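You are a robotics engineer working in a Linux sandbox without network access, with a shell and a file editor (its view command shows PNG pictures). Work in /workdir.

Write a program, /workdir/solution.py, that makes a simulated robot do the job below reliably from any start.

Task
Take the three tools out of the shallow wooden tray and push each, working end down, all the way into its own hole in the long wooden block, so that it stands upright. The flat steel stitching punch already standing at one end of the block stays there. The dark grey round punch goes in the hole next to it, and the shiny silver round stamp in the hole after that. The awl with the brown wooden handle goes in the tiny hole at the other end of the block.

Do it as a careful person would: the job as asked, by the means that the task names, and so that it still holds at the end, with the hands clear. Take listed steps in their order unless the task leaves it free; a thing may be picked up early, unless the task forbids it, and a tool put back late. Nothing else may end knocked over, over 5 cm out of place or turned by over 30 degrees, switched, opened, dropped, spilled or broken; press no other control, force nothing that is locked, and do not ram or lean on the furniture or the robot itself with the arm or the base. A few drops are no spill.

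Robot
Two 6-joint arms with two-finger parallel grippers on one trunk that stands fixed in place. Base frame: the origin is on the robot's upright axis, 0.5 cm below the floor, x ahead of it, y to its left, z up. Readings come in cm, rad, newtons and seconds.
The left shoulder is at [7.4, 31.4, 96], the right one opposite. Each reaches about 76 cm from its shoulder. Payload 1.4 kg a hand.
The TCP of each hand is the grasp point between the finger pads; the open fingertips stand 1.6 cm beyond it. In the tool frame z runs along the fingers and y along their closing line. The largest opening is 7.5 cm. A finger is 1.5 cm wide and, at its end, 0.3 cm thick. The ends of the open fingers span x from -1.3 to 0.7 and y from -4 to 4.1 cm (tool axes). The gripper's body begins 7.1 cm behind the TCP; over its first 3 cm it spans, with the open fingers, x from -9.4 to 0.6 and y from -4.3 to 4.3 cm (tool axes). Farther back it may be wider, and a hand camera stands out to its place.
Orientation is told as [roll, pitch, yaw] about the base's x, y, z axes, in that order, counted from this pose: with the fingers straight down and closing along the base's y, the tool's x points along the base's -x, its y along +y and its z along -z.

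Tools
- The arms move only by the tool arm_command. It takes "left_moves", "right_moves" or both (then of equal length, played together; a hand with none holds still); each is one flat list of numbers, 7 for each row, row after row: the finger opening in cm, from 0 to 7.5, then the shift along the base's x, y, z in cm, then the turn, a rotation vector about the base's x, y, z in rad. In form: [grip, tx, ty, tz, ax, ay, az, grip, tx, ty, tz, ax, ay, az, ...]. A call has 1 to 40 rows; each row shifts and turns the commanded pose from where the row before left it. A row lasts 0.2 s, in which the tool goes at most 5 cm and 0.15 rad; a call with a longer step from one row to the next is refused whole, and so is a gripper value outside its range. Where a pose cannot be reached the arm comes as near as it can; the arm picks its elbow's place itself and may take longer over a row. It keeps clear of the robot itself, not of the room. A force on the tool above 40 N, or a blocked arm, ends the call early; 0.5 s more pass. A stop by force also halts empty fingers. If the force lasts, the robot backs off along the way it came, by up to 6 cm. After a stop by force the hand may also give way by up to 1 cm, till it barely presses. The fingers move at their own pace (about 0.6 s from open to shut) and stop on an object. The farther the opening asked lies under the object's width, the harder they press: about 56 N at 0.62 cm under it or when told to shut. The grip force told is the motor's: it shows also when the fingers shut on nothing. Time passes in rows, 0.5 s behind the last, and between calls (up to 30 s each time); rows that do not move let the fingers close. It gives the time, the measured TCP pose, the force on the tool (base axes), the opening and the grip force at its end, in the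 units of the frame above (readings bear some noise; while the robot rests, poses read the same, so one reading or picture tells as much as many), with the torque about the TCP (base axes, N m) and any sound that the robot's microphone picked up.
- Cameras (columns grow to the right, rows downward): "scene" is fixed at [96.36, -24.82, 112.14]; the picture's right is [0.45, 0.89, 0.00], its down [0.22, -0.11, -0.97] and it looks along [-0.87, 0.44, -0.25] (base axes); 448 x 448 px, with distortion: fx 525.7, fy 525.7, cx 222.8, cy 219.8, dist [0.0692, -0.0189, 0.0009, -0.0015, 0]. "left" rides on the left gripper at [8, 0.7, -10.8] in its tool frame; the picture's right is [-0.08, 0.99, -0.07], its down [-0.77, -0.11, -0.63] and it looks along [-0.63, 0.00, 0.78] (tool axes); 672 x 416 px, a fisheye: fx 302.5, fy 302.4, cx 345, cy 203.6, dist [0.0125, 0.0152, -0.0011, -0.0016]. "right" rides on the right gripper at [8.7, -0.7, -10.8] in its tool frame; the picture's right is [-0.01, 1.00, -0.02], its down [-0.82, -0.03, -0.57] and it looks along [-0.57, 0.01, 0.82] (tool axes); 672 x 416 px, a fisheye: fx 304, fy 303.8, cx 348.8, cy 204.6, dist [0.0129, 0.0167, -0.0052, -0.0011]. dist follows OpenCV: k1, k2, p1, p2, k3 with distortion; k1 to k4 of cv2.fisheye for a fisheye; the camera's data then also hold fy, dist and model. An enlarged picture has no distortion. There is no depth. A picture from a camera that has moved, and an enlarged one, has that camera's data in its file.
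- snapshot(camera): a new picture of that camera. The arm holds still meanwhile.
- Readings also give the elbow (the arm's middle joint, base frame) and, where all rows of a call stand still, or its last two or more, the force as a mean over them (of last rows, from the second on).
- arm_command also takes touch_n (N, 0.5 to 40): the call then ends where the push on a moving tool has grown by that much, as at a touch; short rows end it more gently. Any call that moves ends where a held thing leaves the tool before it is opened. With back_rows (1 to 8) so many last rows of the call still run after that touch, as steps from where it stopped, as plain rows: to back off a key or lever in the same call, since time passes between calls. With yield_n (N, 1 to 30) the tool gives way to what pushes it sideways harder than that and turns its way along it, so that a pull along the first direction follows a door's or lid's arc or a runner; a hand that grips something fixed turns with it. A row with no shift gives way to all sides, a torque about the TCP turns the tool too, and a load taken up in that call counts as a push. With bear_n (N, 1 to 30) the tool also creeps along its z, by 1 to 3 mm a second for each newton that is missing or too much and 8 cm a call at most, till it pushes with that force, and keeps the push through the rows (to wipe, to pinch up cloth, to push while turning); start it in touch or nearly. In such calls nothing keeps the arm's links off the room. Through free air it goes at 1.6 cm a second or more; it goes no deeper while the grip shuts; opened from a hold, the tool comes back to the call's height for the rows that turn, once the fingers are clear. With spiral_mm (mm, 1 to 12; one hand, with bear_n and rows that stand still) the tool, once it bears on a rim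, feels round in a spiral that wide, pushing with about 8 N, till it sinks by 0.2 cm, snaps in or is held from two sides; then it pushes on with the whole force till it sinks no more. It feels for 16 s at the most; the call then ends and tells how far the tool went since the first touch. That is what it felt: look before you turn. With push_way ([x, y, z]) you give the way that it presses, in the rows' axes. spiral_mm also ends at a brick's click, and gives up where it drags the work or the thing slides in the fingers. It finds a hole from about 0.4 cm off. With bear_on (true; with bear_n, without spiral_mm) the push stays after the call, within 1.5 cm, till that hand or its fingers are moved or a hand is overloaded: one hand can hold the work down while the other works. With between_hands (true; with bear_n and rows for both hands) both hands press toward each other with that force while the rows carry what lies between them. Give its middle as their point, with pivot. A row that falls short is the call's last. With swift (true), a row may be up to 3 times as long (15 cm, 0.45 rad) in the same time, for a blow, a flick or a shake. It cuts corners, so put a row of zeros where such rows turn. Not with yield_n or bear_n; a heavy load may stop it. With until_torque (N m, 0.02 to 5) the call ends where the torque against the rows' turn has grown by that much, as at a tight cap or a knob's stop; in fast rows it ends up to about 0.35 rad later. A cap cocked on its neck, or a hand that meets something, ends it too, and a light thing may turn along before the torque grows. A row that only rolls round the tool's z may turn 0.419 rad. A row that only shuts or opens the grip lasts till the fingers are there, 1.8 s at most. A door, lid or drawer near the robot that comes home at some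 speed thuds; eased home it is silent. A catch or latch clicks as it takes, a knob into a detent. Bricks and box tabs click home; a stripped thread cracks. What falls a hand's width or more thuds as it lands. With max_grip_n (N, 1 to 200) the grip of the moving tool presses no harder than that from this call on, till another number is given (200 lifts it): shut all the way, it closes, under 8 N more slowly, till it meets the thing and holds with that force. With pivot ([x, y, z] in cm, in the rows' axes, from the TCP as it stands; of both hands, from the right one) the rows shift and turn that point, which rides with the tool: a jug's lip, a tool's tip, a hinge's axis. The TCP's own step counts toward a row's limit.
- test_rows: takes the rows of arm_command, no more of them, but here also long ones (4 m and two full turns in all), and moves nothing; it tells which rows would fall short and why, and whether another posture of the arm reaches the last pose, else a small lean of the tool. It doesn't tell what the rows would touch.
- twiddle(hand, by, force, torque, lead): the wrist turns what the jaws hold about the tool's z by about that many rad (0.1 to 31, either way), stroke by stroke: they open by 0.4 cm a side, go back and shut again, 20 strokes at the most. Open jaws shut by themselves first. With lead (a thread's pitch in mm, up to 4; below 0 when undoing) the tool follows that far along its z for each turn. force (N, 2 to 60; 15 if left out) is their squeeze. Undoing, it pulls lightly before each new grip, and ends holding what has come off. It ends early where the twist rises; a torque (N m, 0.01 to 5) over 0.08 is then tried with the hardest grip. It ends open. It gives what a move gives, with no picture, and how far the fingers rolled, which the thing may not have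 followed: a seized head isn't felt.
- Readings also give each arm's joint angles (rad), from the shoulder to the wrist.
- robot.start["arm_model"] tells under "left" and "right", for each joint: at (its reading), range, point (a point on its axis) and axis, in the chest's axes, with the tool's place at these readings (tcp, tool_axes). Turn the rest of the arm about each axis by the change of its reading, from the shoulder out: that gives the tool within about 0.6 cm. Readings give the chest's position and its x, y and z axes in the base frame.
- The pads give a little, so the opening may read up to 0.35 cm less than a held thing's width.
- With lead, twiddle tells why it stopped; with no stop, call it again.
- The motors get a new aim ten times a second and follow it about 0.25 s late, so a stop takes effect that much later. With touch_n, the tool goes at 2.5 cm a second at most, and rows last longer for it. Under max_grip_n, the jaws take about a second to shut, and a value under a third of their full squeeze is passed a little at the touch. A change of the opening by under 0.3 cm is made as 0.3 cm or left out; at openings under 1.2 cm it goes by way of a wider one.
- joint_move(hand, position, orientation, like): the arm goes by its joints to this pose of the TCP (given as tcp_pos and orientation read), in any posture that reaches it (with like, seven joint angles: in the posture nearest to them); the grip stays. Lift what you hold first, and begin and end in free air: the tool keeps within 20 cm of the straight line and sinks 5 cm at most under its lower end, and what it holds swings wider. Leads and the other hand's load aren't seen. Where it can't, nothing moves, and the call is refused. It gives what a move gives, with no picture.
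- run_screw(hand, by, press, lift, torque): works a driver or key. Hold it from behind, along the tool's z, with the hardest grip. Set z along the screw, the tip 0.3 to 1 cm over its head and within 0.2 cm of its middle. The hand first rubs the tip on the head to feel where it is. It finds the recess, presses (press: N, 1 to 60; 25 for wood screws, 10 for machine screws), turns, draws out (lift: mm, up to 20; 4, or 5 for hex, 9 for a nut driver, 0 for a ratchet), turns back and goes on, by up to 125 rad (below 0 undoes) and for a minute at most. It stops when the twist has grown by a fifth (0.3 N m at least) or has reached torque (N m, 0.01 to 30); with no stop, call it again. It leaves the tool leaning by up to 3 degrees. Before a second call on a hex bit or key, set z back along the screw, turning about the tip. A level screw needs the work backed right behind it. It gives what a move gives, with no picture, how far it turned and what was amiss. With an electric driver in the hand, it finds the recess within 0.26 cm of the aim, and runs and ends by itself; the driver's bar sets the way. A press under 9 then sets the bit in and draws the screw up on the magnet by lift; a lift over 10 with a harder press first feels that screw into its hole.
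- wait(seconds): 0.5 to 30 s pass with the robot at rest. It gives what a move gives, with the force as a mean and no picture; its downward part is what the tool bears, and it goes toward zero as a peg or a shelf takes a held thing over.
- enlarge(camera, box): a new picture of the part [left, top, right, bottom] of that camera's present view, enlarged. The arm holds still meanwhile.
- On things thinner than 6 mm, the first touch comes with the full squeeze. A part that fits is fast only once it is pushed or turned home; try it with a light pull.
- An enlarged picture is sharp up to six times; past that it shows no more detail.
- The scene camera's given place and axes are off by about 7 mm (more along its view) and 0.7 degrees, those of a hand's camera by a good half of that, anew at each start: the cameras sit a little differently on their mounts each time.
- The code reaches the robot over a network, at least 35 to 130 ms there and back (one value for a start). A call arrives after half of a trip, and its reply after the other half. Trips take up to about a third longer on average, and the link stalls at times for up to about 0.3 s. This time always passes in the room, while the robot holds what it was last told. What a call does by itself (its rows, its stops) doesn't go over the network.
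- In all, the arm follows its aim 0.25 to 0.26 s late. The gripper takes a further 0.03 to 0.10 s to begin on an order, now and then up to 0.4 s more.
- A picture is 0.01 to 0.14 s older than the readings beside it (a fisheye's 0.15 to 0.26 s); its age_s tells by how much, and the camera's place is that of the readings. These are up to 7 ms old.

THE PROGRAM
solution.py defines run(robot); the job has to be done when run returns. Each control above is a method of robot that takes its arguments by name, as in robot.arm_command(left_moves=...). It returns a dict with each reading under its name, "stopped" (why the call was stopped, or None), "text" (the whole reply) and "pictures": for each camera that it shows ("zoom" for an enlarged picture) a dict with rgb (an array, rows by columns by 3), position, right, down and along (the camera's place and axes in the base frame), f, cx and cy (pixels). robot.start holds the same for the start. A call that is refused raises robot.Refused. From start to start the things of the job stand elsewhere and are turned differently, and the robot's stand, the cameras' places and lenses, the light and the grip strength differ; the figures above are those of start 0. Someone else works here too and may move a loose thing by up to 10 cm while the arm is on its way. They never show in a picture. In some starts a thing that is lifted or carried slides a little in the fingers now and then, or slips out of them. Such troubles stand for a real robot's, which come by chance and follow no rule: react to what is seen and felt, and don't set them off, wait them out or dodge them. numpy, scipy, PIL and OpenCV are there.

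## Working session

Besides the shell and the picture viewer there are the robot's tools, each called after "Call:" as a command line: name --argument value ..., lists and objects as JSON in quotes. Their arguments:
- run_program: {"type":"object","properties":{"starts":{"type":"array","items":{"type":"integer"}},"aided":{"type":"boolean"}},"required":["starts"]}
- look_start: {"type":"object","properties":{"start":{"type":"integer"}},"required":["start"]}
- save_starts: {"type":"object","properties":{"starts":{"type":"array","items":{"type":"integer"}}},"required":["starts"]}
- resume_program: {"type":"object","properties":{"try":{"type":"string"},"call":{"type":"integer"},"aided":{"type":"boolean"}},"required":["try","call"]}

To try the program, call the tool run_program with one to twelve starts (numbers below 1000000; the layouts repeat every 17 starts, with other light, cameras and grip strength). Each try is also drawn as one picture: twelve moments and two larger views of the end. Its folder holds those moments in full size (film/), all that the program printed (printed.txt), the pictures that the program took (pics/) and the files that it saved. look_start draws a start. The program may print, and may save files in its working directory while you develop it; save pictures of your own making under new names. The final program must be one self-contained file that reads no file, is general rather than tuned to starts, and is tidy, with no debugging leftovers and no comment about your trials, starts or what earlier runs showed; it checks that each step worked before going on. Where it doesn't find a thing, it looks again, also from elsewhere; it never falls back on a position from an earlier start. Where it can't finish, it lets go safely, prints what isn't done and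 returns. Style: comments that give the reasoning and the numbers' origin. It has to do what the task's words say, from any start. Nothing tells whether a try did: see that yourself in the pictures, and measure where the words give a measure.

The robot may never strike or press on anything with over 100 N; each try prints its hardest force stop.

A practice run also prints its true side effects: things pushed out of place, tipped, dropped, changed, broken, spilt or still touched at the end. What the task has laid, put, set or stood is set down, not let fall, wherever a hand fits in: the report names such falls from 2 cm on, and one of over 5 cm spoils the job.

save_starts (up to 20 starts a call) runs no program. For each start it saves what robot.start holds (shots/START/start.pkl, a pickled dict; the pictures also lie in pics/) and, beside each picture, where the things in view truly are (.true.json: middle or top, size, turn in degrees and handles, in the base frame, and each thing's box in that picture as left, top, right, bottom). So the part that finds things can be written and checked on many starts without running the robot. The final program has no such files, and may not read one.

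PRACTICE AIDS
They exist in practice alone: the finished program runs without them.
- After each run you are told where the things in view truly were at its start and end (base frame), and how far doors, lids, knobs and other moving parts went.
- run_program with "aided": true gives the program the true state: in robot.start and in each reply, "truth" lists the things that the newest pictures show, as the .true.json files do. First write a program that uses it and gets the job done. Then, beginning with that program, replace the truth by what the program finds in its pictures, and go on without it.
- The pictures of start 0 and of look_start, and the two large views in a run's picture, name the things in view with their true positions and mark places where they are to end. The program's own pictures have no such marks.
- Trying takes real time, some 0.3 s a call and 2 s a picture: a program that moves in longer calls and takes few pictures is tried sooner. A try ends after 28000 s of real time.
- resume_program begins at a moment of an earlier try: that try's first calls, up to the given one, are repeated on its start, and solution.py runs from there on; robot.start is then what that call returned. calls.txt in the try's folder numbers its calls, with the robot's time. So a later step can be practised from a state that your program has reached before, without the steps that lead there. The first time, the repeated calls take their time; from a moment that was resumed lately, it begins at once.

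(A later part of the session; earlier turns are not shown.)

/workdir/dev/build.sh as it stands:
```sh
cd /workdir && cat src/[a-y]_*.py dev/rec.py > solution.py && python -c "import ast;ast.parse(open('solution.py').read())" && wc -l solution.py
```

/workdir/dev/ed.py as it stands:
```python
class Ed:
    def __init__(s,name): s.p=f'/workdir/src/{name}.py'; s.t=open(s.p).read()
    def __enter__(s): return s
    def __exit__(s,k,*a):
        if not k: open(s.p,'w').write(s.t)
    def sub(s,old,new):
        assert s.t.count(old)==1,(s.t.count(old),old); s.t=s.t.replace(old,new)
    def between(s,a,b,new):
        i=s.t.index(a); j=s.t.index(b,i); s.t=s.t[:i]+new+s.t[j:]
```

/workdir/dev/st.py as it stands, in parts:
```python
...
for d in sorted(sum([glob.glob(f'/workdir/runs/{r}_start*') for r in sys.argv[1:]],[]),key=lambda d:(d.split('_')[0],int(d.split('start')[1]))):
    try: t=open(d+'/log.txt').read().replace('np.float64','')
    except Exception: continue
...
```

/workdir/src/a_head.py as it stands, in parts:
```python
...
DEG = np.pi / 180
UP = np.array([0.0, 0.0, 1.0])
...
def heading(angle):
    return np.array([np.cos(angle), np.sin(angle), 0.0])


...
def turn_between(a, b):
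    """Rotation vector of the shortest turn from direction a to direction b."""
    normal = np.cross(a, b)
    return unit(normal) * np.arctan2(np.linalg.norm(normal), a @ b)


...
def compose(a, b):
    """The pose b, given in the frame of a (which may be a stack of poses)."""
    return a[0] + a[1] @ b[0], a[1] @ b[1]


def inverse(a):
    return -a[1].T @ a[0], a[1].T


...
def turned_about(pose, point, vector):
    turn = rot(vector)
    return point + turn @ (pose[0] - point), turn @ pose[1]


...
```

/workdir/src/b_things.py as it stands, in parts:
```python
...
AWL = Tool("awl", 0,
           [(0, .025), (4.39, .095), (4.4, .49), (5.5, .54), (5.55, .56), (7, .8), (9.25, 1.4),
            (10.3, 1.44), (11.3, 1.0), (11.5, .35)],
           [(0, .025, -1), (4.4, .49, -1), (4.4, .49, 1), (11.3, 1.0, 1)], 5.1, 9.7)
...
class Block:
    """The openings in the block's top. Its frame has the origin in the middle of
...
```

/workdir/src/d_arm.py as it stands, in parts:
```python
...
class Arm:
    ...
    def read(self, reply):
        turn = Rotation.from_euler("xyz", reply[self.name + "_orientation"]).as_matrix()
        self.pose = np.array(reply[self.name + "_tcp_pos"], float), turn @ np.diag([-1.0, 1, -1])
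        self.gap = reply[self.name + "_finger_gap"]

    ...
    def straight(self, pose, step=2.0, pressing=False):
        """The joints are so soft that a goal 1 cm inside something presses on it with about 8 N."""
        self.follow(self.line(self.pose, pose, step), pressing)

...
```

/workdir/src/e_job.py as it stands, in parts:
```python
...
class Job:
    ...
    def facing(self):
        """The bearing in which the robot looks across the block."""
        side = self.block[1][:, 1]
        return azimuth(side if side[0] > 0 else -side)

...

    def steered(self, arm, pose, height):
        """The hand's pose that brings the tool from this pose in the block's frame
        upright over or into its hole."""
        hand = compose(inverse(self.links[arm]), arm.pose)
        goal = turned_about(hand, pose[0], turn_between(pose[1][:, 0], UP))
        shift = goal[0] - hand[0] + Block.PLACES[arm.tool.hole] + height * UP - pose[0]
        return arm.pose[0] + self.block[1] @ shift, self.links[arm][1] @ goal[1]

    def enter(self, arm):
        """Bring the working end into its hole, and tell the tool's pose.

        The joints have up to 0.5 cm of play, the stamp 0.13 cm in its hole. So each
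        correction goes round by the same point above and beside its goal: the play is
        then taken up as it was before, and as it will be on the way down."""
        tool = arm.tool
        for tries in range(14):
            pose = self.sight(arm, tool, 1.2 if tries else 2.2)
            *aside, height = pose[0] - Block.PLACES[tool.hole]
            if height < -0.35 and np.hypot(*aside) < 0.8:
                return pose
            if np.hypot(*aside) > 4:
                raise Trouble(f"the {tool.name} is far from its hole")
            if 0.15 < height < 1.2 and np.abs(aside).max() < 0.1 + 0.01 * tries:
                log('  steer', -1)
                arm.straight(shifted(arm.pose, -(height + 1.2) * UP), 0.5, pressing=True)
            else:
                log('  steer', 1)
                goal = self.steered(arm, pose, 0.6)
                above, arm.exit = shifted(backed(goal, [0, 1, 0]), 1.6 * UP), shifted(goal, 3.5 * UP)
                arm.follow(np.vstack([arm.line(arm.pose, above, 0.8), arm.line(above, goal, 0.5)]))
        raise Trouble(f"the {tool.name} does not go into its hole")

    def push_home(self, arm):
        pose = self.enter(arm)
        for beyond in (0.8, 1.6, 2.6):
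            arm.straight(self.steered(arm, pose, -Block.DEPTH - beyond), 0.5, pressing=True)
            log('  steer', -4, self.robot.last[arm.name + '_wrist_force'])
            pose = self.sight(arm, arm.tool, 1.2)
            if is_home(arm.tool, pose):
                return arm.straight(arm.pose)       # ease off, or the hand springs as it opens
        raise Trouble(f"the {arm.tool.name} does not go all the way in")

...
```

```bash
cd /workdir && for d in runs/018_* runs/017_*; do echo $d; sed -n '/== awl/,/== round stamp/p' $d/log.txt | grep -a -E '^sight|steer -4' | tail -4 | sed 's/np.float64//g; s/moved.*//' | tr -s ' ' | tr '\n' ' '; echo; done
```

```text
runs/018_start204
sight [ 0.13 -0.07 -1.04] [-0. 0. 1.] [0.61, 0.7]   steer -4 [-0.5, 0.6, 4.3] sight [ 0. -0.16 -3.24] [0. 0. 1.] [0.67, 0.68]  sight [-0.17 -0.2 -3.14] [0.1 0.1 0.99] [0.66, 0.63]  
runs/018_start205
sight [-0.06 -0.06 -1.12] [0. 0.01 1. ] [0.63, 0.73]   steer -4 [-2.2, -0.7, 4.4] sight [ 0.16 -0.16 -3.13] [-0.01 0.01 1. ] [0.64, 0.75]  sight [ 0.14 -0.13 -3.13] [-0.01 -0.01 1. ] [0.69, 0.72]  
runs/018_start206
sight [ 0.01 -0.1 -1.17] [0. 0.01 1. ] [0.55, 0.7]   steer -4 [0.5, -0.3, 5.6] sight [ 0.06 0.01 -3.21] [ 0. -0.04 1. ] [0.61, 0.71]  sight [ 0.02 -0.03 -3.3 ] [ 0.01 -0.04 1. ] [0.66, 0.72]  
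runs/018_start207
sight [-0.02 -0.18 -0.97] [-0.01 -0. 1. ] [0.58, 0.73]   steer -4 [2.2, -0.8, 5.5] sight [-0.08 -0.11 -3.22] [-0.01 -0. 1. ] [0.62, 0.71]  sight [-0.08 -0.13 -3.21] [-0.02 -0.01 1. ] [0.64, 0.74]  
runs/018_start208
sight [-0.11 -0.08 -1.19] [0. 0.01 1. ] [0.69, 0.73]   steer -4 [-6.6, -2.3, 2.1] sight [ 0.03 -0.26 -3.14] [-0. 0.02 1. ] [0.68, 0.75]  sight [ 0.18 -0.2 -3.12] [-0.1 0.11 0.99] [0.63, 0.66]  
runs/018_start209
sight [-0.09 -0.09 -1.06] [0.01 0. 1. ] [0.65, 0.76]   steer -4 [-1.1, 0.3, 5.5] sight [-0.04 -0.19 -3.12] [0. 0.01 1. ] [0.67, 0.81]  sight [ 0.06 -0.06 -3.18] [-0.01 -0.03 1. ] [0.66, 0.66]  
runs/018_start210
sight [-0. 0.01 -1.28] [ 0. -0.01 1. ] [0.59, 0.67]   steer -4 [2.0, 0.6, 2.6] sight [ 0.04 -0.03 -3.29] [-0. -0. 1.] [0.63, 0.62]  sight [ 0.19 -0.2 -3.23] [-0.1 0.1 0.99] [0.61, 0.72]  
runs/018_start211
sight [-0.16 0.01 -1.09] [0. 0.01 1. ] [0.62, 0.73]   steer -4 [-2.3, 0.0, 5.8] sight [-0.05 -0.02 -3.15] [-0. -0.03 1. ] [0.65, 0.75]  sight [-0.05 0.01 -3.3 ] [-0. -0.05 1. ] [0.65, 0.72]  
runs/017_start109
sight [-0.08 0.05 -1.07] [-0. -0. 1.] [0.52, 0.69]   steer -4 [0.8, -0.9, 4.6] sight [-0.03 -0.06 -3.25] [-0. -0.02 1. ] [0.53, 0.68]  sight [-0.01 -0.07 -3.13] [-0. -0.03 1. ] [0.6, 0.66]  
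runs/017_start110
sight [-0.06 -0.11 -1.11] [0.01 0.01 1. ] [0.58, 0.73]   steer -4 [1.6, 0.1, 6.1] sight [-0.14 -0.1 -3.13] [ 0.01 -0.02 1. ] [0.6, 0.78]  sight [-0.06 -0.04 -3.2 ] [-0.01 -0.03 1. ] [0.64, 0.7]  
runs/017_start111
sight [-0.09 -0.04 -1.13] [ 0. -0. 1.] [0.59, 0.68]   steer -4 [1.3, -0.5, 5.8] sight [-0.04 0.03 -3.22] [-0. -0.05 1. ] [0.63, 0.68]  sight [-0.03 0.02 -3.26] [-0.01 -0.05 1. ] [0.63, 0.72]  
runs/017_start112
sight [-0.03 -0.08 -0.89] [0. 0.01 1. ] [0.63, 0.75]   steer -4 [-2.2, -0.5, 3.1] sight [ 0.05 -0.17 -3.13] [-0. 0. 1.] [0.66, 0.75]  sight [ 0.18 -0.13 -3.11] [-0.1 -0.01 0.99] [0.63, 0.66]  
runs/017_start115
sight [-0.09 -0.04 -1.28] [0.01 0.01 1. ] [0.64, 0.72]   steer -4 [-0.6, 0.6, 4.6] sight [ 0.08 -0.04 -3.14] [-0.01 -0.02 1. ] [0.66, 0.76]  sight [ 0.18 0.01 -3.19] [-0.1 -0.04 0.99] [0.57, 0.69]  
runs/017_start117
sight [-0.13 -0.08 -1.16] [0.02 0. 1. ] [0.57, 0.77]   steer -4 [-1.0, 0.8, 4.5] sight [-0.02 -0.07 -3.12] [ 0.01 -0.03 1. ] [0.64, 0.78]  sight [ 0.02 -0.05 -3.14] [ 0. -0.03 1. ] [0.67, 0.73]  
```

```bash
cd /workdir && python - <<'E'
exec(open('dev/ed.py').read())
with Ed('e_job') as e:
    e.between('''    def steered(''','    def enter','''    def steered(self, arm, pose, height, axis=UP):
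        """The hand's pose that brings the tool from this pose in the block's frame
        upright over or into its hole."""
        hand = compose(inverse(self.links[arm]), arm.pose)
        goal = turned_about(hand, pose[0], turn_between(pose[1][:, 0], axis))
        shift = goal[0] - hand[0] + Block.PLACES[arm.tool.hole] + height * UP - pose[0]
        return arm.pose[0] + self.block[1] @ shift, self.links[arm][1] @ goal[1]

''')
    e.sub('''        pose = self.enter(arm)
        for beyond in (0.8, 1.6, 2.6):
            arm.straight(self.steered(arm, pose, -Block.DEPTH - beyond), 0.5, pressing=True)''','''        """The others stand on their flat ends, but the awl cannot balance on its point: let
        go dead upright, it would swing across all the play of its hole. So it is rested
        against the hole's far side, which takes about 2 degrees."""
        pose = self.enter(arm)
        axis = UP + (arm.tool is AWL) * 2 * DEG * heading(self.facing()) @ self.block[1]
        for beyond in (0.8, 1.6, 2.6):
            arm.straight(self.steered(arm, pose, -Block.DEPTH - beyond, axis), 0.5, pressing=True)''')
E
sh dev/build.sh
```

```text
1591 solution.py
```

Call:
run_program --starts '[212,213,214,215,216,217,218,219,220]'

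```text
start 212: the program ran to its end; ended at 723 s after 266 calls; force stops 0; side effects: none; picture: runs/019_start212/film.png
truly, at the start (base frame, cm): round hole punch middle [50.5, 1.6, 81.3], turned -77.0 degrees; round hole punch hole top [50.4, -26.5, 81.0], turned -77.0 degrees; star stamp middle [51.9, -3.9, 81.3], turned -77.0 degrees; star stamp hole top [51.6, -31.1, 81.0], turned -77.0 degrees; scratch awl middle [53.0, -6.3, 82.0], turned 147.0 degrees; awl hole top [52.7, -35.8, 81.0], turned -77.0 degrees; stitching punch middle [49.3, -21.8, 86.5], turned 103.0 degrees; tool block middle [51.0, -28.8, 82.2], turned -77.0 degrees; finished work tray middle [52.5, -3.0, 81.4], turned -77.0 degrees; waxed thread middle [62.9, -42.1, 80.3]; opened needle packet middle [68.9, -11.9, 80.3], its own corners [[65.4, -8.5, 80.3], [65.8, -15.7, 80.3], [72.4, -15.4, 80.3], [72.0, -8.2, 80.3]], 100% lying open
truly, at the end (base frame, cm): round hole punch middle [50.1, -26.5, 86.0], turned 120.0 degrees; round hole punch hole top [49.8, -26.5, 81.0], turned -74.0 degrees; star stamp middle [51.2, -31.2, 86.3], turned 4.0 degrees; star stamp hole top [51.1, -31.1, 81.0], turned -74.0 degrees; scratch awl middle [52.1, -35.4, 86.8], turned 106.0 degrees; awl hole top [52.4, -35.8, 81.0], turned -74.0 degrees; stitching punch middle [48.0, -22.0, 86.5], turned 106.0 degrees; tool block middle [50.5, -28.8, 82.2], turned -74.0 degrees; spare harness needle middle [62.5, -29.6, 80.3], turned -149.0 degrees; spare harness needle middle [62.4, -28.8, 80.3], turned -134.0 degrees; waxed thread middle [62.9, -42.1, 80.3]; spare harness needle middle [60.5, -21.7, 80.3], turned -118.0 degrees; broken needle point middle [63.9, -24.9, 80.3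], turned -49.0 degrees; car key fob unlock button middle [69.7, -34.8, 81.8], slid to -0.0 (shut 0.0, open 0.1); finished work tray middle [51.6, -3.4, 81.4], turned -78.0 degrees; car key fob lock button middle [70.3, -36.0, 81.8], slid to -0.0 (shut 0.0, open 0.1)
truly, parts that move: car key fob unlock button slides from 0 (shut) to 1 (open) mm: -0 at the start, -0 to -0 on the way, -0 at the end; car key fob lock button slides from 0 (shut) to 1 (open) mm: -0 at the start, -0 to -0 on the way, -0 at the end; clamp screw turns from 0 (shut) to 720 (open) degrees: 0 at the start, 0 to 0 on the way, 0 at the end; clamp jaw slides from 0 (shut) to 8 (open) mm: 0 at the start, 0 to 0 on the way, 0 at the end; thread burner button slides from 0 (shut) to 2 (open) mm: -0 at the start, -0 to -0 on the way, -0 at the end
no hand gets a close look at the awl
the right hand got no firm hold of the round stamp
the right hand got no firm hold of the round stamp
the round punch has slipped out of the fingers
the right hand got no firm hold of the round punch
the right arm was stopped on its way

start 213: the program ran to its end; ended at 559 s after 225 calls; force stops 0; side effects: none; picture: runs/019_start213/film.png
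truly, at the start (base frame, cm): round hole punch middle [45.2, 4.9, 80.4], turned -105.0 degrees; round hole punch hole top [46.4, -24.2, 80.1], turned -73.0 degrees; star stamp middle [43.7, -0.9, 80.4], turned -104.0 degrees; star stamp hole top [47.8, -28.7, 80.1], turned -73.0 degrees; scratch awl middle [43.8, -4.6, 81.1], turned 21.0 degrees; awl hole top [49.2, -33.3, 80.1], turned -73.0 degrees; stitching punch middle [44.9, -19.6, 85.6], turned 107.0 degrees; tool block middle [47.1, -26.5, 81.3], turned -73.0 degrees; finished work tray middle [44.8, -1.4, 80.5], turned -105.0 degrees; spare harness needle middle [57.9, -23.8, 79.3], turned -83.0 degrees; thread burner middle [55.4, -49.4, 80.1], turned -20.0 degrees; waxed thread middle [65.0, -37.6, 79.7]; leather key fob holder middle [68.0, -28.6, 80.5], turned -147.0 degrees; car key fob middle [68.2, -28.4, 80.2], turned -147.0 degrees; opened needle packet middle [63.3, -6.2, 79.4], its own corners [[59.5, -3.1, 79.3], [60.6, -10.2, 79.3], [67.1, -9.3, 79.3], [66.1, -2.2, 79.3]], 100% lying open; bone folder middle [67.3, -13.9, 79.6], turned -24.0 degrees
truly, at the end (base frame, cm): round hole punch middle [46.5, -24.2, 85.1], turned -132.0 degrees; round hole punch hole top [46.4, -24.2, 80.1], turned -73.0 degrees; star stamp middle [47.9, -28.6, 85.3], turned 3.0 degrees; star stamp hole top [47.8, -28.7, 80.1], turned -73.0 degrees; scratch awl middle [49.7, -33.4, 85.8], turned 100.0 degrees; awl hole top [49.3, -33.3, 80.1], turned -73.0 degrees; stitching punch middle [45.0, -19.6, 85.6], turned 107.0 degrees; tool block middle [47.1, -26.5, 81.3], turned -73.0 degrees; thread burner middle [55.4, -49.4, 80.1], turned -20.0 degrees; thread burner button middle [56.7, -49.8, 81.0], slid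 to -0.0 (shut 0.0, open 0.2); spare harness needle middle [55.6, -22.4, 79.3], turned -117.0 degrees; spare harness needle middle [57.9, -23.8, 79.3], turned -83.0 degrees; waxed thread middle [65.0, -37.6, 79.7]; harness needle middle [65.9, -38.8, 79.4], turned 45.0 degrees; car key fob unlock button middle [66.3, -28.8, 80.9], slid to -0.0 (shut 0.0, open 0.1); car key fob lock button middle [67.0, -30.0, 80.9], slid to -0.0 (shut 0.0, open 0.1)
truly, parts that move: clamp jaw slides from 0 (shut) to 8 (open) mm: 0 at the start, 0 to 0 on the way, 0 at the end; thread burner button slides from 0 (shut) to 2 (open) mm: -0 at the start, -0 to -0 on the way, -0 at the end; car key fob unlock button slides from 0 (shut) to 1 (open) mm: -0 at the start, -0 to -0 on the way, -0 at the end; car key fob lock button slides from 0 (shut) to 1 (open) mm: -0 at the start, -0 to -0 on the way, -0 at the end; clamp screw turns from 0 (shut) to 720 (open) degrees: 0 at the start, 0 to 0 on the way, 0 at the end
the round stamp has slipped out of the fingers

start 214: the program ran to its end; ended at 485 s after 192 calls; force stops 0; side effects: none; picture: runs/019_start214/film.png
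truly, at the start (base frame, cm): round hole punch middle [50.4, 27.8, 81.3], turned -103.0 degrees; round hole punch hole top [53.1, -3.5, 80.9], turned -102.0 degrees; star stamp middle [49.0, 21.8, 81.3], turned -103.0 degrees; star stamp hole top [52.1, -8.2, 80.9], turned -102.0 degrees; scratch awl middle [49.1, 18.0, 82.0], turned 155.0 degrees; awl hole top [51.1, -12.9, 80.9], turned -102.0 degrees; stitching punch middle [54.1, 1.2, 86.5], turned -102.0 degrees; tool block middle [52.6, -5.9, 82.2], turned -102.0 degrees; finished work tray middle [50.1, 21.4, 81.5], turned -103.0 degrees; clamp screw middle [68.6, -3.7, 88.7], turned to 0.0 degrees (shut 0.0, open 720.0)
truly, at the end (base frame, cm): round hole punch middle [53.2, -3.6, 86.0], turned 36.0 degrees; round hole punch hole top [53.1, -3.5, 80.9], turned -102.0 degrees; star stamp middle [52.3, -8.3, 86.2], turned 22.0 degrees; star stamp hole top [52.1, -8.2, 80.9], turned -102.0 degrees; scratch awl middle [51.5, -13.4, 86.7], turned 123.0 degrees; awl hole top [51.2, -12.9, 80.9], turned -102.0 degrees; stitching punch middle [54.1, 1.2, 86.5], turned -102.0 degrees; finished work tray middle [50.0, 21.4, 81.5], turned -103.0 degrees; waxed thread middle [64.1, -42.5, 80.3]; spare harness needle middle [62.1, -24.7, 80.2], turned -58.0 degrees; spare harness needle middle [64.6, -29.1, 80.2], turned -90.0 degrees; thread burner middle [62.8, -57.6, 81.0], turned -81.0 degrees; car key fob unlock button middle [69.1, -34.1, 81.8], slid to -0.0 (shut 0.0, open 0.1); tool block middle [52.6, -5.9, 82.2], turned -102.0 degrees; car key fob lock button middle [69.8, -35.3, 81.8], slid to -0.0 (shut 0.0, open 0.1); broken needle point middle [65.6, -21.4, 80.2], turned -118.0 degrees
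truly, parts that move: clamp screw turns from 0 (shut) to 720 (open) degrees: 0 at the start, 0 to 0 on the way, 0 at the end; car key fob unlock button slides from 0 (shut) to 1 (open) mm: -0 at the start, -0 to -0 on the way, -0 at the end; car key fob lock button slides from 0 (shut) to 1 (open) mm: -0 at the start, -0 to -0 on the way, -0 at the end; thread burner button slides from 0 (shut) to 2 (open) mm: -0 at the start, -0 to -0 on the way, -0 at the end; clamp jaw slides from 0 (shut) to 8 (open) mm: 0 at the start, 0 to 0 on the way, 0 at the end; red key loop ring turns from -140 (shut) to 140 (open) degrees: -0 at the start, -0 to -0 on the way, -0 at the end; red key loop rivet slides from 0 (shut) to 2 (open) mm: 0 at the start, 0 to 0 on the way, 0 at the end
the right hand got no firm hold of the round stamp

start 215: the program ran to its end; ended at 542 s after 212 calls; force stops 0; side effects: none; picture: runs/019_start215/film.png
truly, at the start (base frame, cm): round hole punch middle [42.9, 8.2, 80.9], turned -82.0 degrees; round hole punch hole top [46.3, -23.2, 80.6], turned -73.0 degrees; star stamp middle [44.1, 1.6, 80.9], turned -82.0 degrees; star stamp hole top [47.7, -27.8, 80.6], turned -73.0 degrees; scratch awl middle [45.1, -1.0, 81.6], turned 142.0 degrees; awl hole top [49.0, -32.4, 80.6], turned -73.0 degrees; stitching punch middle [44.9, -18.6, 86.1], turned 107.0 degrees; tool block middle [47.0, -25.5, 81.8], turned -73.0 degrees; finished work tray middle [44.9, 2.5, 81.0], turned -82.0 degrees; punching pad middle [64.7, 35.5, 83.2], turned -86.0 degrees; granite slab middle [64.7, 35.5, 81.3], turned -83.0 degrees; opened needle packet middle [63.2, -7.7, 79.9], its own corners [[59.3, -4.7, 79.8], [60.5,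 -11.8, 79.8], [67.0, -10.7, 79.8], [65.9, -3.6, 79.8]], 100% lying open; bone folder middle [67.4, -15.3, 80.1], turned -23.0 degrees; waxed thread middle [64.7, -41.2, 79.9]; leather key fob holder middle [68.4, -30.0, 81.0], turned -146.0 degrees; leather offcut middle [60.3, 16.9, 80.0], turned 10.0 degrees
truly, at the end (base frame, cm): round hole punch middle [46.4, -23.3, 85.6], turned 23.0 degrees; round hole punch hole top [46.3, -23.2, 80.6], turned -73.0 degrees; star stamp middle [47.8, -27.9, 85.9], turned -130.0 degrees; star stamp hole top [47.7, -27.8, 80.6], turned -73.0 degrees; scratch awl middle [49.5, -32.5, 86.4], turned 108.0 degrees; awl hole top [49.0, -32.4, 80.6], turned -73.0 degrees; stitching punch middle [44.9, -18.6, 86.1], turned 107.0 degrees; tool block middle [47.0, -25.5, 81.8], turned -73.0 degrees; spare harness needle middle [59.5, -27.2, 79.9], turned -137.0 degrees; broken needle point middle [56.5, -19.3, 79.9], turned -95.0 degrees; punching pad middle [64.7, 35.5, 83.2], turned -86.0 degrees; granite slab middle [64.7, 35.5, 81.3], turned -83.0 degrees; spare harness needle middle [62.5, -26.3, 79.9], turned -119.0 degrees; waxed thread middle [64.7, -41.2, 79.9]; car key fob unlock button middle [66.7, -30.3, 81.4], slid to -0.0 (shut 0.0, open 0.1); leather offcut middle [60.3, 16.9, 80.0], turned 10.0 degrees
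truly, parts that move: car key fob unlock button slides from 0 (shut) to 1 (open) mm: -0 at the start, -0 to -0 on the way, -0 at the end; clamp screw turns from 0 (shut) to 720 (open) degrees: 0 at the start, 0 to 0 on the way, 0 at the end; clamp jaw slides from 0 (shut) to 8 (open) mm: 0 at the start, 0 to 0 on the way, 0 at the end; car key fob lock button slides from 0 (shut) to 1 (open) mm: -0 at the start, -0 to -0 on the way, -0 at the end; pliers handle turns from 11 (shut) to 0 (open) degrees: 11 at the start, 11 to 11 on the way, 11 at the end
the round punch has slipped out of the fingers
the round punch has slipped out of the fingers

start 216: the program ran to its end; ended at 422 s after 169 calls; force stops 0; side effects: none; picture: runs/019_start216/film.png
truly, at the start (base frame, cm): round hole punch middle [48.8, 22.1, 80.4], turned -73.0 degrees; round hole punch hole top [57.0, -6.5, 80.1], turned -67.0 degrees; star stamp middle [50.6, 17.2, 80.4], turned -73.0 degrees; star stamp hole top [58.9, -10.9, 80.1], turned -67.0 degrees; scratch awl middle [51.8, 14.5, 81.1], turned 150.0 degrees; awl hole top [60.8, -15.3, 80.1], turned -67.0 degrees; stitching punch middle [55.2, -2.1, 85.6], turned -69.0 degrees; tool block middle [58.0, -8.7, 81.3], turned -67.0 degrees; finished work tray middle [51.1, 17.7, 80.5], turned -73.0 degrees
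truly, at the end (base frame, cm): round hole punch middle [57.1, -6.4, 85.1], turned 57.0 degrees; round hole punch hole top [57.1, -6.5, 80.1], turned -67.0 degrees; star stamp middle [59.0, -10.9, 85.4], turned -115.0 degrees; star stamp hole top [58.9, -10.9, 80.1], turned -67.0 degrees; scratch awl middle [61.1, -15.3, 85.9], turned 117.0 degrees; awl hole top [60.8, -15.3, 80.1], turned -67.0 degrees; stitching punch middle [55.2, -2.1, 85.6], turned -69.0 degrees; finished work tray middle [51.0, 17.7, 80.5], turned -73.0 degrees; tool block middle [58.0, -8.7, 81.3], turned -67.0 degrees
truly, parts that move: clamp screw turns from 0 (shut) to 720 (open) degrees: 0 at the start, 0 to 0 on the way, 0 at the end; clamp jaw slides from 0 (shut) to 8 (open) mm: 0 at the start, 0 to 0 on the way, 0 at the end; car key fob unlock button slides from 0 (shut) to 1 (open) mm: -0 at the start, -0 to -0 on the way, -0 at the end

start 217: the program ran to its end; ended at 453 s after 190 calls; force stops 0; side effects: none; picture: runs/019_start217/film.png
truly, at the start (base frame, cm): round hole punch middle [41.2, 37.7, 82.1], turned -72.0 degrees; round hole punch hole top [48.0, 7.2, 81.8], turned -89.0 degrees; star stamp middle [43.1, 31.8, 82.1], turned -72.0 degrees; star stamp hole top [48.1, 2.4, 81.8], turned -89.0 degrees; scratch awl middle [45.1, 28.6, 82.8], turned -174.0 degrees; awl hole top [48.1, -2.4, 81.8], turned -89.0 degrees; stitching punch middle [47.9, 12.0, 87.3], turned -75.0 degrees; finished work tray middle [44.2, 32.0, 82.3], turned -72.0 degrees; tool block middle [48.0, 4.8, 83.0], turned -89.0 degrees; clamp jaw middle [64.1, 19.8, 89.6], slid to 0.0 (shut 0.0, open 0.8); clamp screw middle [64.7, 12.0, 89.5], turned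 to 0.0 degrees (shut 0.0, open 720.0); leather offcut middle [66.9, 29.9, 81.1], turned 87.0 degrees; opened needle packet middle [64.3, 4.3, 81.1], its own corners [[60.3, 7.1, 81.0], [61.9, 0.0, 81.0], [68.3, 1.5, 81.0], [66.8, 8.5, 81.0]], 100% lying open; punching pad middle [67.9, 47.7, 84.2], turned -87.0 degrees; granite slab middle [67.9, 47.7, 82.4], turned -84.0 degrees
truly, at the end (base frame, cm): round hole punch middle [48.1, 7.3, 86.8], turned 32.0 degrees; round hole punch hole top [48.0, 7.2, 81.8], turned -89.0 degrees; star stamp middle [48.2, 2.5, 87.0], turned 32.0 degrees; star stamp hole top [48.1, 2.4, 81.8], turned -89.0 degrees; scratch awl middle [48.4, -2.4, 87.5], turned 123.0 degrees; awl hole top [48.2, -2.4, 81.8], turned -89.0 degrees; stitching punch middle [47.9, 12.0, 87.3], turned -75.0 degrees; finished work tray middle [44.2, 32.0, 82.3], turned -72.0 degrees; clamp jaw middle [64.1, 19.8, 89.6], slid to 0.0 (shut 0.0, open 0.8); thread burner middle [65.7, -42.2, 81.8], turned -73.0 degrees; spare harness needle middle [60.1, -15.4, 81.1], turned -59.0 degrees; waxed thread middle [65.9, -25.0, 81.0]; tool block middle [48.0, 4.8, 83.0], turned -89.0 degrees; spare harness needle middle [60.9, -13.7, 81.1], turned -46.0 degrees; spare harness needle middle [58.0, -10.0, 81.1], turned -71.0 degrees; leather offcut middle [66.9, 29.9, 81.1], turned 87.0 degrees
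truly, parts that move: clamp jaw slides from 0 (shut) to 8 (open) mm: 0 at the start, 0 to 0 on the way, 0 at the end; clamp screw turns from 0 (shut) to 720 (open) degrees: 0 at the start, 0 to 0 on the way, 0 at the end; thread burner button slides from 0 (shut) to 2 (open) mm: -0 at the start, -0 to -0 on the way, -0 at the end; car key fob unlock button slides from 0 (shut) to 1 (open) mm: -0 at the start, -0 to -0 on the way, -0 at the end; car key fob lock button slides from 0 (shut) to 1 (open) mm: -0 at the start, -0 to -0 on the way, -0 at the end

start 218: the program ran to its end; ended at 469 s after 187 calls; force stops 0; side effects: none; picture: runs/019_start218/film.png
truly, at the start (base frame, cm): round hole punch middle [46.9, 24.2, 81.1], turned -78.0 degrees; round hole punch hole top [53.5, -4.4, 80.8], turned -85.0 degrees; star stamp middle [48.1, 18.1, 81.1], turned -78.0 degrees; star stamp hole top [54.0, -9.2, 80.8], turned -85.0 degrees; scratch awl middle [49.8, 14.7, 81.8], turned 180.0 degrees; awl hole top [54.5, -14.0, 80.8], turned -85.0 degrees; stitching punch middle [53.1, 0.3, 86.3], turned -99.0 degrees; tool block middle [53.8, -6.8, 82.0], turned -85.0 degrees; finished work tray middle [49.3, 18.2, 81.3], turned -78.0 degrees
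truly, at the end (base frame, cm): round hole punch middle [53.7, -4.3, 85.8], turned 16.0 degrees; round hole punch hole top [53.6, -4.4, 80.8], turned -84.0 degrees; star stamp middle [54.1, -9.1, 86.1], turned 37.0 degrees; star stamp hole top [54.0, -9.2, 80.8], turned -84.0 degrees; scratch awl middle [54.9, -13.8, 86.5], turned 106.0 degrees; awl hole top [54.5, -14.0, 80.8], turned -84.0 degrees; stitching punch middle [53.1, 0.3, 86.3], turned -99.0 degrees; finished work tray middle [49.2, 18.3, 81.3], turned -78.0 degrees; leather offcut middle [63.5, 26.6, 80.2], turned 1.0 degrees; thread burner middle [68.8, -40.0, 80.9], turned -22.0 degrees; tool block middle [53.8, -6.8, 82.0], turned -84.0 degrees; clamp jaw middle [68.8, 17.4, 88.7], slid to 0.0 (shut 0.0, open 0.8)
truly, parts that move: clamp jaw slides from 0 (shut) to 8 (open) mm: 0 at the start, 0 to 0 on the way, 0 at the end; thread burner button slides from 0 (shut) to 2 (open) mm: -0 at the start, -0 to -0 on the way, -0 at the end; clamp screw turns from 0 (shut) to 720 (open) degrees: 0 at the start, 0 to 0 on the way, 0 at the end; car key fob lock button slides from 0 (shut) to 1 (open) mm: -0 at the start, -0 to -0 on the way, -0 at the end; car key fob unlock button slides from 0 (shut) to 1 (open) mm: -0 at the start, -0 to -0 on the way, -0 at the end
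the round punch is not where it was expected

start 219: the program ran to its end; ended at 657 s after 250 calls; force stops 0; side effects: none; picture: runs/019_start219/film.png
truly, at the start (base frame, cm): round hole punch middle [47.1, 4.7, 80.8], turned -101.0 degrees; round hole punch hole top [51.3, -26.7, 80.5], turned -67.0 degrees; star stamp middle [46.1, -1.2, 80.8], turned -101.0 degrees; star stamp hole top [53.2, -31.1, 80.5], turned -67.0 degrees; scratch awl middle [46.4, -4.8, 81.5], turned 25.0 degrees; awl hole top [55.0, -35.5, 80.5], turned -67.0 degrees; stitching punch middle [49.5, -22.3, 86.0], turned 127.0 degrees; tool block middle [52.2, -28.9, 81.7], turned -67.0 degrees; finished work tray middle [47.1, -1.6, 80.9], turned -101.0 degrees; leather offcut middle [65.9, 26.1, 79.8], turned 4.0 degrees; clamp jaw middle [65.8, 17.6, 88.3], slid to 0.0 (shut 0.0, open 0.8); punching pad middle [69.7, 45.5, 83.2], turned -88.0 degrees; waxed thread middle [67.3, -30.7, 79.9]; granite slab middle [69.7, 45.5, 81.2], turned -85.0 degrees
truly, at the end (base frame, cm): round hole punch middle [51.5, -26.8, 85.5], turned -128.0 degrees; round hole punch hole top [51.3, -26.7, 80.5], turned -67.0 degrees; star stamp middle [53.3, -31.1, 85.7], turned -134.0 degrees; star stamp hole top [53.2, -31.1, 80.5], turned -67.0 degrees; scratch awl middle [55.5, -35.8, 86.2], turned 41.0 degrees; awl hole top [55.0, -35.5, 80.5], turned -67.0 degrees; stitching punch middle [49.5, -22.3, 86.0], turned 127.0 degrees; tool block middle [52.2, -28.9, 81.7], turned -67.0 degrees; clamp jaw middle [65.8, 17.6, 88.3], slid to 0.0 (shut 0.0, open 0.8); waxed thread middle [67.3, -30.7, 79.9]; finished work tray middle [46.9, -1.4, 80.9], turned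 -100.0 degrees; punching pad middle [69.7, 45.5, 83.2], turned -88.0 degrees; harness needle middle [69.5, -30.1, 79.7], turned 54.0 degrees; spare harness needle middle [57.8, -7.3, 79.7], turned -73.0 degrees; granite slab middle [69.7, 45.5, 81.2], turned -85.0 degrees; spare harness needle middle [62.0, -11.0, 79.7], turned -96.0 degrees
truly, parts that move: clamp jaw slides from 0 (shut) to 8 (open) mm: 0 at the start, 0 to 0 on the way, 0 at the end; clamp screw turns from 0 (shut) to 720 (open) degrees: 0 at the start, 0 to 0 on the way, 0 at the end; car key fob lock button slides from 0 (shut) to 1 (open) mm: -0 at the start, -0 to -0 on the way, -0 at the end; car key fob unlock button slides from 0 (shut) to 1 (open) mm: -0 at the start, -0 to -0 on the way, -0 at the end; thread burner button slides from 0 (shut) to 2 (open) mm: -0 at the start, -0 to -0 on the way, -0 at the end; pliers handle turns from 11 (shut) to 0 (open) degrees: 11 at the start, 11 to 11 on the way, 11 at the end
the fingers do not get hold of the awl
the right hand got no firm hold of the round stamp
the left arm was stopped on its way

start 220: the program ran to its end; ended at 746 s after 271 calls; force stops 0; side effects: none; picture: runs/019_start220/film.png
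truly, at the start (base frame, cm): round hole punch middle [44.9, 4.0, 80.6], turned -96.0 degrees; round hole punch hole top [46.5, -23.2, 80.3], turned -88.0 degrees; star stamp middle [44.5, -1.6, 80.6], turned -96.0 degrees; star stamp hole top [46.7, -28.0, 80.3], turned -88.0 degrees; scratch awl middle [44.7, -4.3, 81.3], turned 128.0 degrees; awl hole top [46.9, -32.8, 80.3], turned -88.0 degrees; stitching punch middle [46.3, -18.4, 85.8], turned 92.0 degrees; tool block middle [46.6, -25.6, 81.5], turned -88.0 degrees; spare harness needle middle [58.5, -26.8, 79.6], turned -82.0 degrees; finished work tray middle [45.3, -1.0, 80.7], turned -96.0 degrees; waxed thread middle [58.4, -40.5, 79.6]; thread burner middle [53.4, -52.0, 80.4], turned -55.0 degrees; thread burner button middle [54.2, -53.1, 81.3], slid to -0.0 (shut 0.0, open 0.2); leather key fob holder middle [67.3, -32.7, 80.7], turned -151.0 degrees; opened needle packet middle [64.3, -10.0, 79.6], its own corners [[60.8, -6.7, 79.6], [61.3, -13.8, 79.6], [67.9, -13.4, 79.6], [67.4, -6.2, 79.6]], 100% lying open; bone folder middle [67.8, -18.0, 79.9], turned -28.0 degrees
truly, at the end (base frame, cm): round hole punch middle [46.6, -23.2, 85.4], turned -156.0 degrees; round hole punch hole top [46.5, -23.2, 80.3], turned -88.0 degrees; star stamp middle [46.7, -28.0, 85.6], turned -109.0 degrees; star stamp hole top [46.7, -28.0, 80.3], turned -88.0 degrees; scratch awl middle [47.3, -32.8, 86.1], turned 96.0 degrees; awl hole top [46.9, -32.8, 80.3], turned -88.0 degrees; stitching punch middle [46.3, -18.4, 85.8], turned 92.0 degrees; tool block middle [46.6, -25.6, 81.5], turned -88.0 degrees; spare harness needle middle [54.3, -23.2, 79.6], turned -43.0 degrees; thread burner middle [53.4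, -52.0, 80.4], turned -55.0 degrees; waxed thread middle [58.4, -40.5, 79.6]; spare harness needle middle [58.5, -26.8, 79.6], turned -82.0 degrees; spare harness needle middle [56.9, -19.1, 79.6], turned -116.0 degrees; broken needle point middle [58.0, -15.3, 79.6], turned -107.0 degrees; car key fob unlock button middle [65.5, -32.9, 81.1], slid to -0.0 (shut 0.0, open 0.1); car key fob lock button middle [66.2, -34.1, 81.1], slid to -0.0 (shut 0.0, open 0.1)
truly, parts that move: thread burner button slides from 0 (shut) to 2 (open) mm: -0 at the start, -0 to -0 on the way, -0 at the end; car key fob unlock button slides from 0 (shut) to 1 (open) mm: -0 at the start, -0 to -0 on the way, -0 at the end; car key fob lock button slides from 0 (shut) to 1 (open) mm: -0 at the start, -0 to -0 on the way, -0 at the end; clamp screw turns from 0 (shut) to 720 (open) degrees: 0 at the start, 0 to 0 on the way, 0 at the end; clamp jaw slides from 0 (shut) to 8 (open) mm: 0 at the start, 0 to 0 on the way, 0 at the end
the right hand got no firm hold of the round stamp
the right hand got no firm hold of the round stamp
the right hand got no firm hold of the round stamp
the round stamp seems to be held the wrong way round
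the round stamp is no longer where it was seen
the right hand got no firm hold of the round stamp
```

```bash
cd /workdir && python dev/st.py 019 | cut -c1-900
```

```text
019_start212 cal ['0.82', '0.73'] ["END 722.5 ['awl', 'round stamp', 'round punch']"]
    awl   <<8 no hand gets a close look at awl>> M.86+1.2 M.78 G.82 d-0.0 L1.22 M.82+1.0 G.93 R2.75 hhiP | S0.68 B0.98 z-3.1 lean6
    stamp M.96-.4 M.88 G.94 d-1.2 G.95 d-1.3 L0.65 M1.14+.8 G1.20 R0.58 <<101 right hand got no firm hold of stamp>> M1.16+.8 G1.19 R0.54 <<114 right hand got no firm hold of stamp>> M1.10+1.1 G1.15 R0.61 hhiP | S0.74 B0.85 z-3.1 lean0
    punch M1.11+.8 M1.10 G1.13 d-0.6 L0.82 M1.15+1.0 {slip} <<182 punch slipped out of fingers>> M1.04-.5 M1.06 G.99 d-0.1 R0.88 M1.20+.9 G1.16 L0.92 M.64+.2 G.72 {226 None ['right hand out of reach, approached as far as the arm can: row 4 (row 4: joint 4 at its end (1 is at the shoulder); short by 0.9 cm and } R0.00 <<228 right hand got no firm hold of punch>> {229 None ['right hand out of reach, approached as far as the arm can: row 3 (row 3: joint 4 at its end (1 is at the shoulder); short by 0.8 cm and } <<229 right arm stopped on its way>> M.75+.2 G.70 R0.88 hiP I.78 I.78 I.99 | S0.87 B0.79 z-3.0 lean3
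019_start213 cal ['0.79', '0.78'] ["END 558.6 ['awl', 'round stamp', 'round punch']"]
    awl   M.85+1.1 M1.09 G1.11 d-0.3 L1.28 M.78+.7 G.88 R2.74 hhhiP | S0.65 B0.97 z-3.1 lean3
    stamp M1.00+.4 M1.06 G.99 d-0.5 L0.64 {slip} <<104 stamp slipped out of fingers>> M.82+.4 M1.04 G.82 d-2.0 G.69 d-0.9 L0.00 G.93 d-0.6 L0.64 M.87+.6 G.65 R0.70 hhiP | S0.69 B0.86 z-3.2 lean0
    punch M1.25+.7 M1.27 G1.02 d-0.3 L0.90 M1.05+1.0 G1.24 R0.92 hiP I.75 I.79 I.97 | S0.84 B0.84 z-3.1 lean0
019_start214 cal ['0.82', '0.87'] ["END 485.1 ['awl', 'round stamp', 'round punch']"]
    awl   M1.00+1.0 M.98 G.98 d-0.2 L1.13 M.78+.6 G.69 R2.70 hiP | S0.61 B0.98 z-3.3 lean9
    stamp M1.21+.7 M1.17 G1.16 d-0.5 L0.67 M.83+.4 G.62 R0.00 <<88 right hand got no firm hold of stamp>> M.78+.4 G.72 R0.67 hhihiP | S0.74 B0.84 z-3.2 lean1
    punch M1.20+.8 M1.21 G1.15 d-0.3 L0.93 M.87+.7 G.71 R0.93 hhiP I.62 I.84 I.97 | S0.87 B0.85 z-3.2 lean1
019_start215 cal ['0.64', '0.82'] ["END 542.0 ['awl', 'round stamp', 'round punch']"]
    awl   M.98+1.1 M.91 G.92 d0.0 L1.22 M.88+1.3 G.90 R2.74 hiP | S0.64 B0.97 z-3.3 lean7
    stamp M1.04+.4 M1.10 G1.10 d-0.3 L0.64 M1.15+.8 G.98 R0.62 hhiP | S0.73 B0.86 z-3.1 lean0
    punch M1.22+.7 M1.28 G1.25 d-0.4 L0.90 {slip} <<134 punch slipped out of fingers>> M1.26+.8 M1.28 G1.26 d-0.5 L0.90 {slip} <<153 punch slipped out of fingers>> M1.12+.5 M1.20 G1.16 d-0.4 L0.90 M1.09+1.0 G1.11 R0.90 hhiP I.73 I.76 I.98 | S0.86 B0.85 z-3.2 lean0
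019_start216 cal ['0.85', '0.81'] ["END 422.1 ['awl', 'round stamp', 'round punch']"]
    awl   M.82+1.0 M.86 G.93 d-0.0 L1.19 M.83+.7 G.78 R2.72 hhiP | S0.62 B0.97 z-3.3 lean1
    stamp M.91+.4 M1.11 G1.08 d-0.5 L0.65 M1.03+.9 G.90 R0.65 hiP | S0.74 B0.85 z-3.2 lean0
    punch M1.13+.6 M1.24 G1.19 d-0.5 L0.92 M.99+.9 G.85 R0.92 hiP I.80 I.77 I.95 | S0.82 B0.83 z-3.2 lean0
019_start217 cal ['0.76', '0.77'] ["END 452.6 ['awl', 'round stamp', 'round punch']"]
    awl   M.94+1.3 M.92 G.94 d-0.2 L1.18 M.61+.5 G.63 R2.74 hhiP | S0.65 B0.96 z-3.3 lean1
    stamp M1.20+.6 M1.18 G1.28 d-0.3 L0.65 M.78+.8 G.73 R0.65 hhhiP | S0.73 B0.85 z-3.2 lean0
    punch M1.24+.9 M1.25 G1.17 d-0.1 L0.91 M1.04+1.2 G1.06 R0.87 hhhiP I.80 I.88 I.98 | S0.84 B0.84 z-3.2 lean0
019_start218 cal ['0.81', '0.86'] ["END 469.2 ['awl', 'round stamp', 'round punch']"]
    awl   M.97+.9 M.88 G1.00 d-0.2 L1.34 M.81+1.1 G.76 R2.71 hiP | S0.65 B0.97 z-3.1 lean6
    stamp M1.04+.5 M1.10 G1.22 d-0.5 L0.65 M.74+.6 G.86 R0.67 hhiP | S0.71 B0.80 z-3.2 lean1
    punch M1.21+.6 M.65 <<127 punch not expected>> M1.18+.5 M1.22 G1.23 d-0.6 L0.90 M1.16+1.3 G1.01 R0.88 hhiP I.80 I.90 I.99 | S0.87 B0.82 z-3.2 lean1
019_start219 cal ['0.75', '0.86'] ["END 656.9 ['awl', 'round stamp', 'round punch']"]
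    awl   M.84+1.1 M1.02 G1.02 d-0.2 L0.00 G.85 d-0.5 L0.00 G.81 d-0.8 L0.00 G.61 d-0.6 L0.00 <<45 fingers do not get hold of awl>> M.90+1.1 M1.00 G1.05 d-0.2 L1.25 M.96+1.1 G.85 R2.72 hhiP | S0.64 B0.96 z-3.2 lean9
    stamp M.95-.4 M1.04 G1.04 d-0.4 L0.64 M1.05+.9 G1.09 R0.49 <<138 right hand got no firm hold of stamp>> M1.04+.9 G1.09 R0.66 hhiP | S0.74 B0.86 z-3.2 lean0
    punch M1.20+.7 {190 None ['left hand out of reach, approached as far as the arm can: row 5 (row 5: the arm would meet the other arm; short by 1.1 cm and 0.0 rad)']} <<190 left arm stopped on its way>> M1.21+.9 M1.24 G1.19 d-0.5 L0.92 M1.12+.8 G1.23 R0.90 hhiP I.72 I.79 I.95 | S0.85 B0.84 z-3.1 lean0
019_start220 cal ['0.81', '0.84'] ["END 746.1 ['awl', 'round stamp', 'round punch']"]
    awl   M.85+.6 M.91 G.86 d0.2 L1.29 M.74+.7 G.93 R2.72 hhiP | S0.66 B0.98 z-3.2 lean3
    stamp M1.05+.4 M1.08 G1.09 d-0.7 L0.64 M.84+.6 G.67 R0.00 <<104 right hand got no firm hold of stamp>> M.82+1.1 G.81 R0.00 <<117 right hand got no firm hold of stamp>> M.77+.9 G.68 R0.00 <<130 right hand got no firm hold of stamp>> M.50-.0 <<138 stamp seems to be held wrong way >> LAY <<148 stamp no longer seen>> M1.09+.6 M1.09 G1.13 d-0.5 L0.64 M.84+1.0 G1.08 R0.56 <<179 right hand got no firm hold of stamp>> M.77+.8 G.99 R0.67 hP | S0.50 B0.87 z-3.2 lean0
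    punch M1.10+.7 {225 None ['left hand out of reach, approached as far as the arm can: row 6 (row 6: the arm would meet the other arm; short by 1.0 cm and 0.0 rad)']} M1.25 G1.22 d-0.5 L0.90 M1.07+.9 G1.22 R0.90 hhiP I.57 I.82 I.98 | S0.89 B0.85 z-3.2 lean0
```

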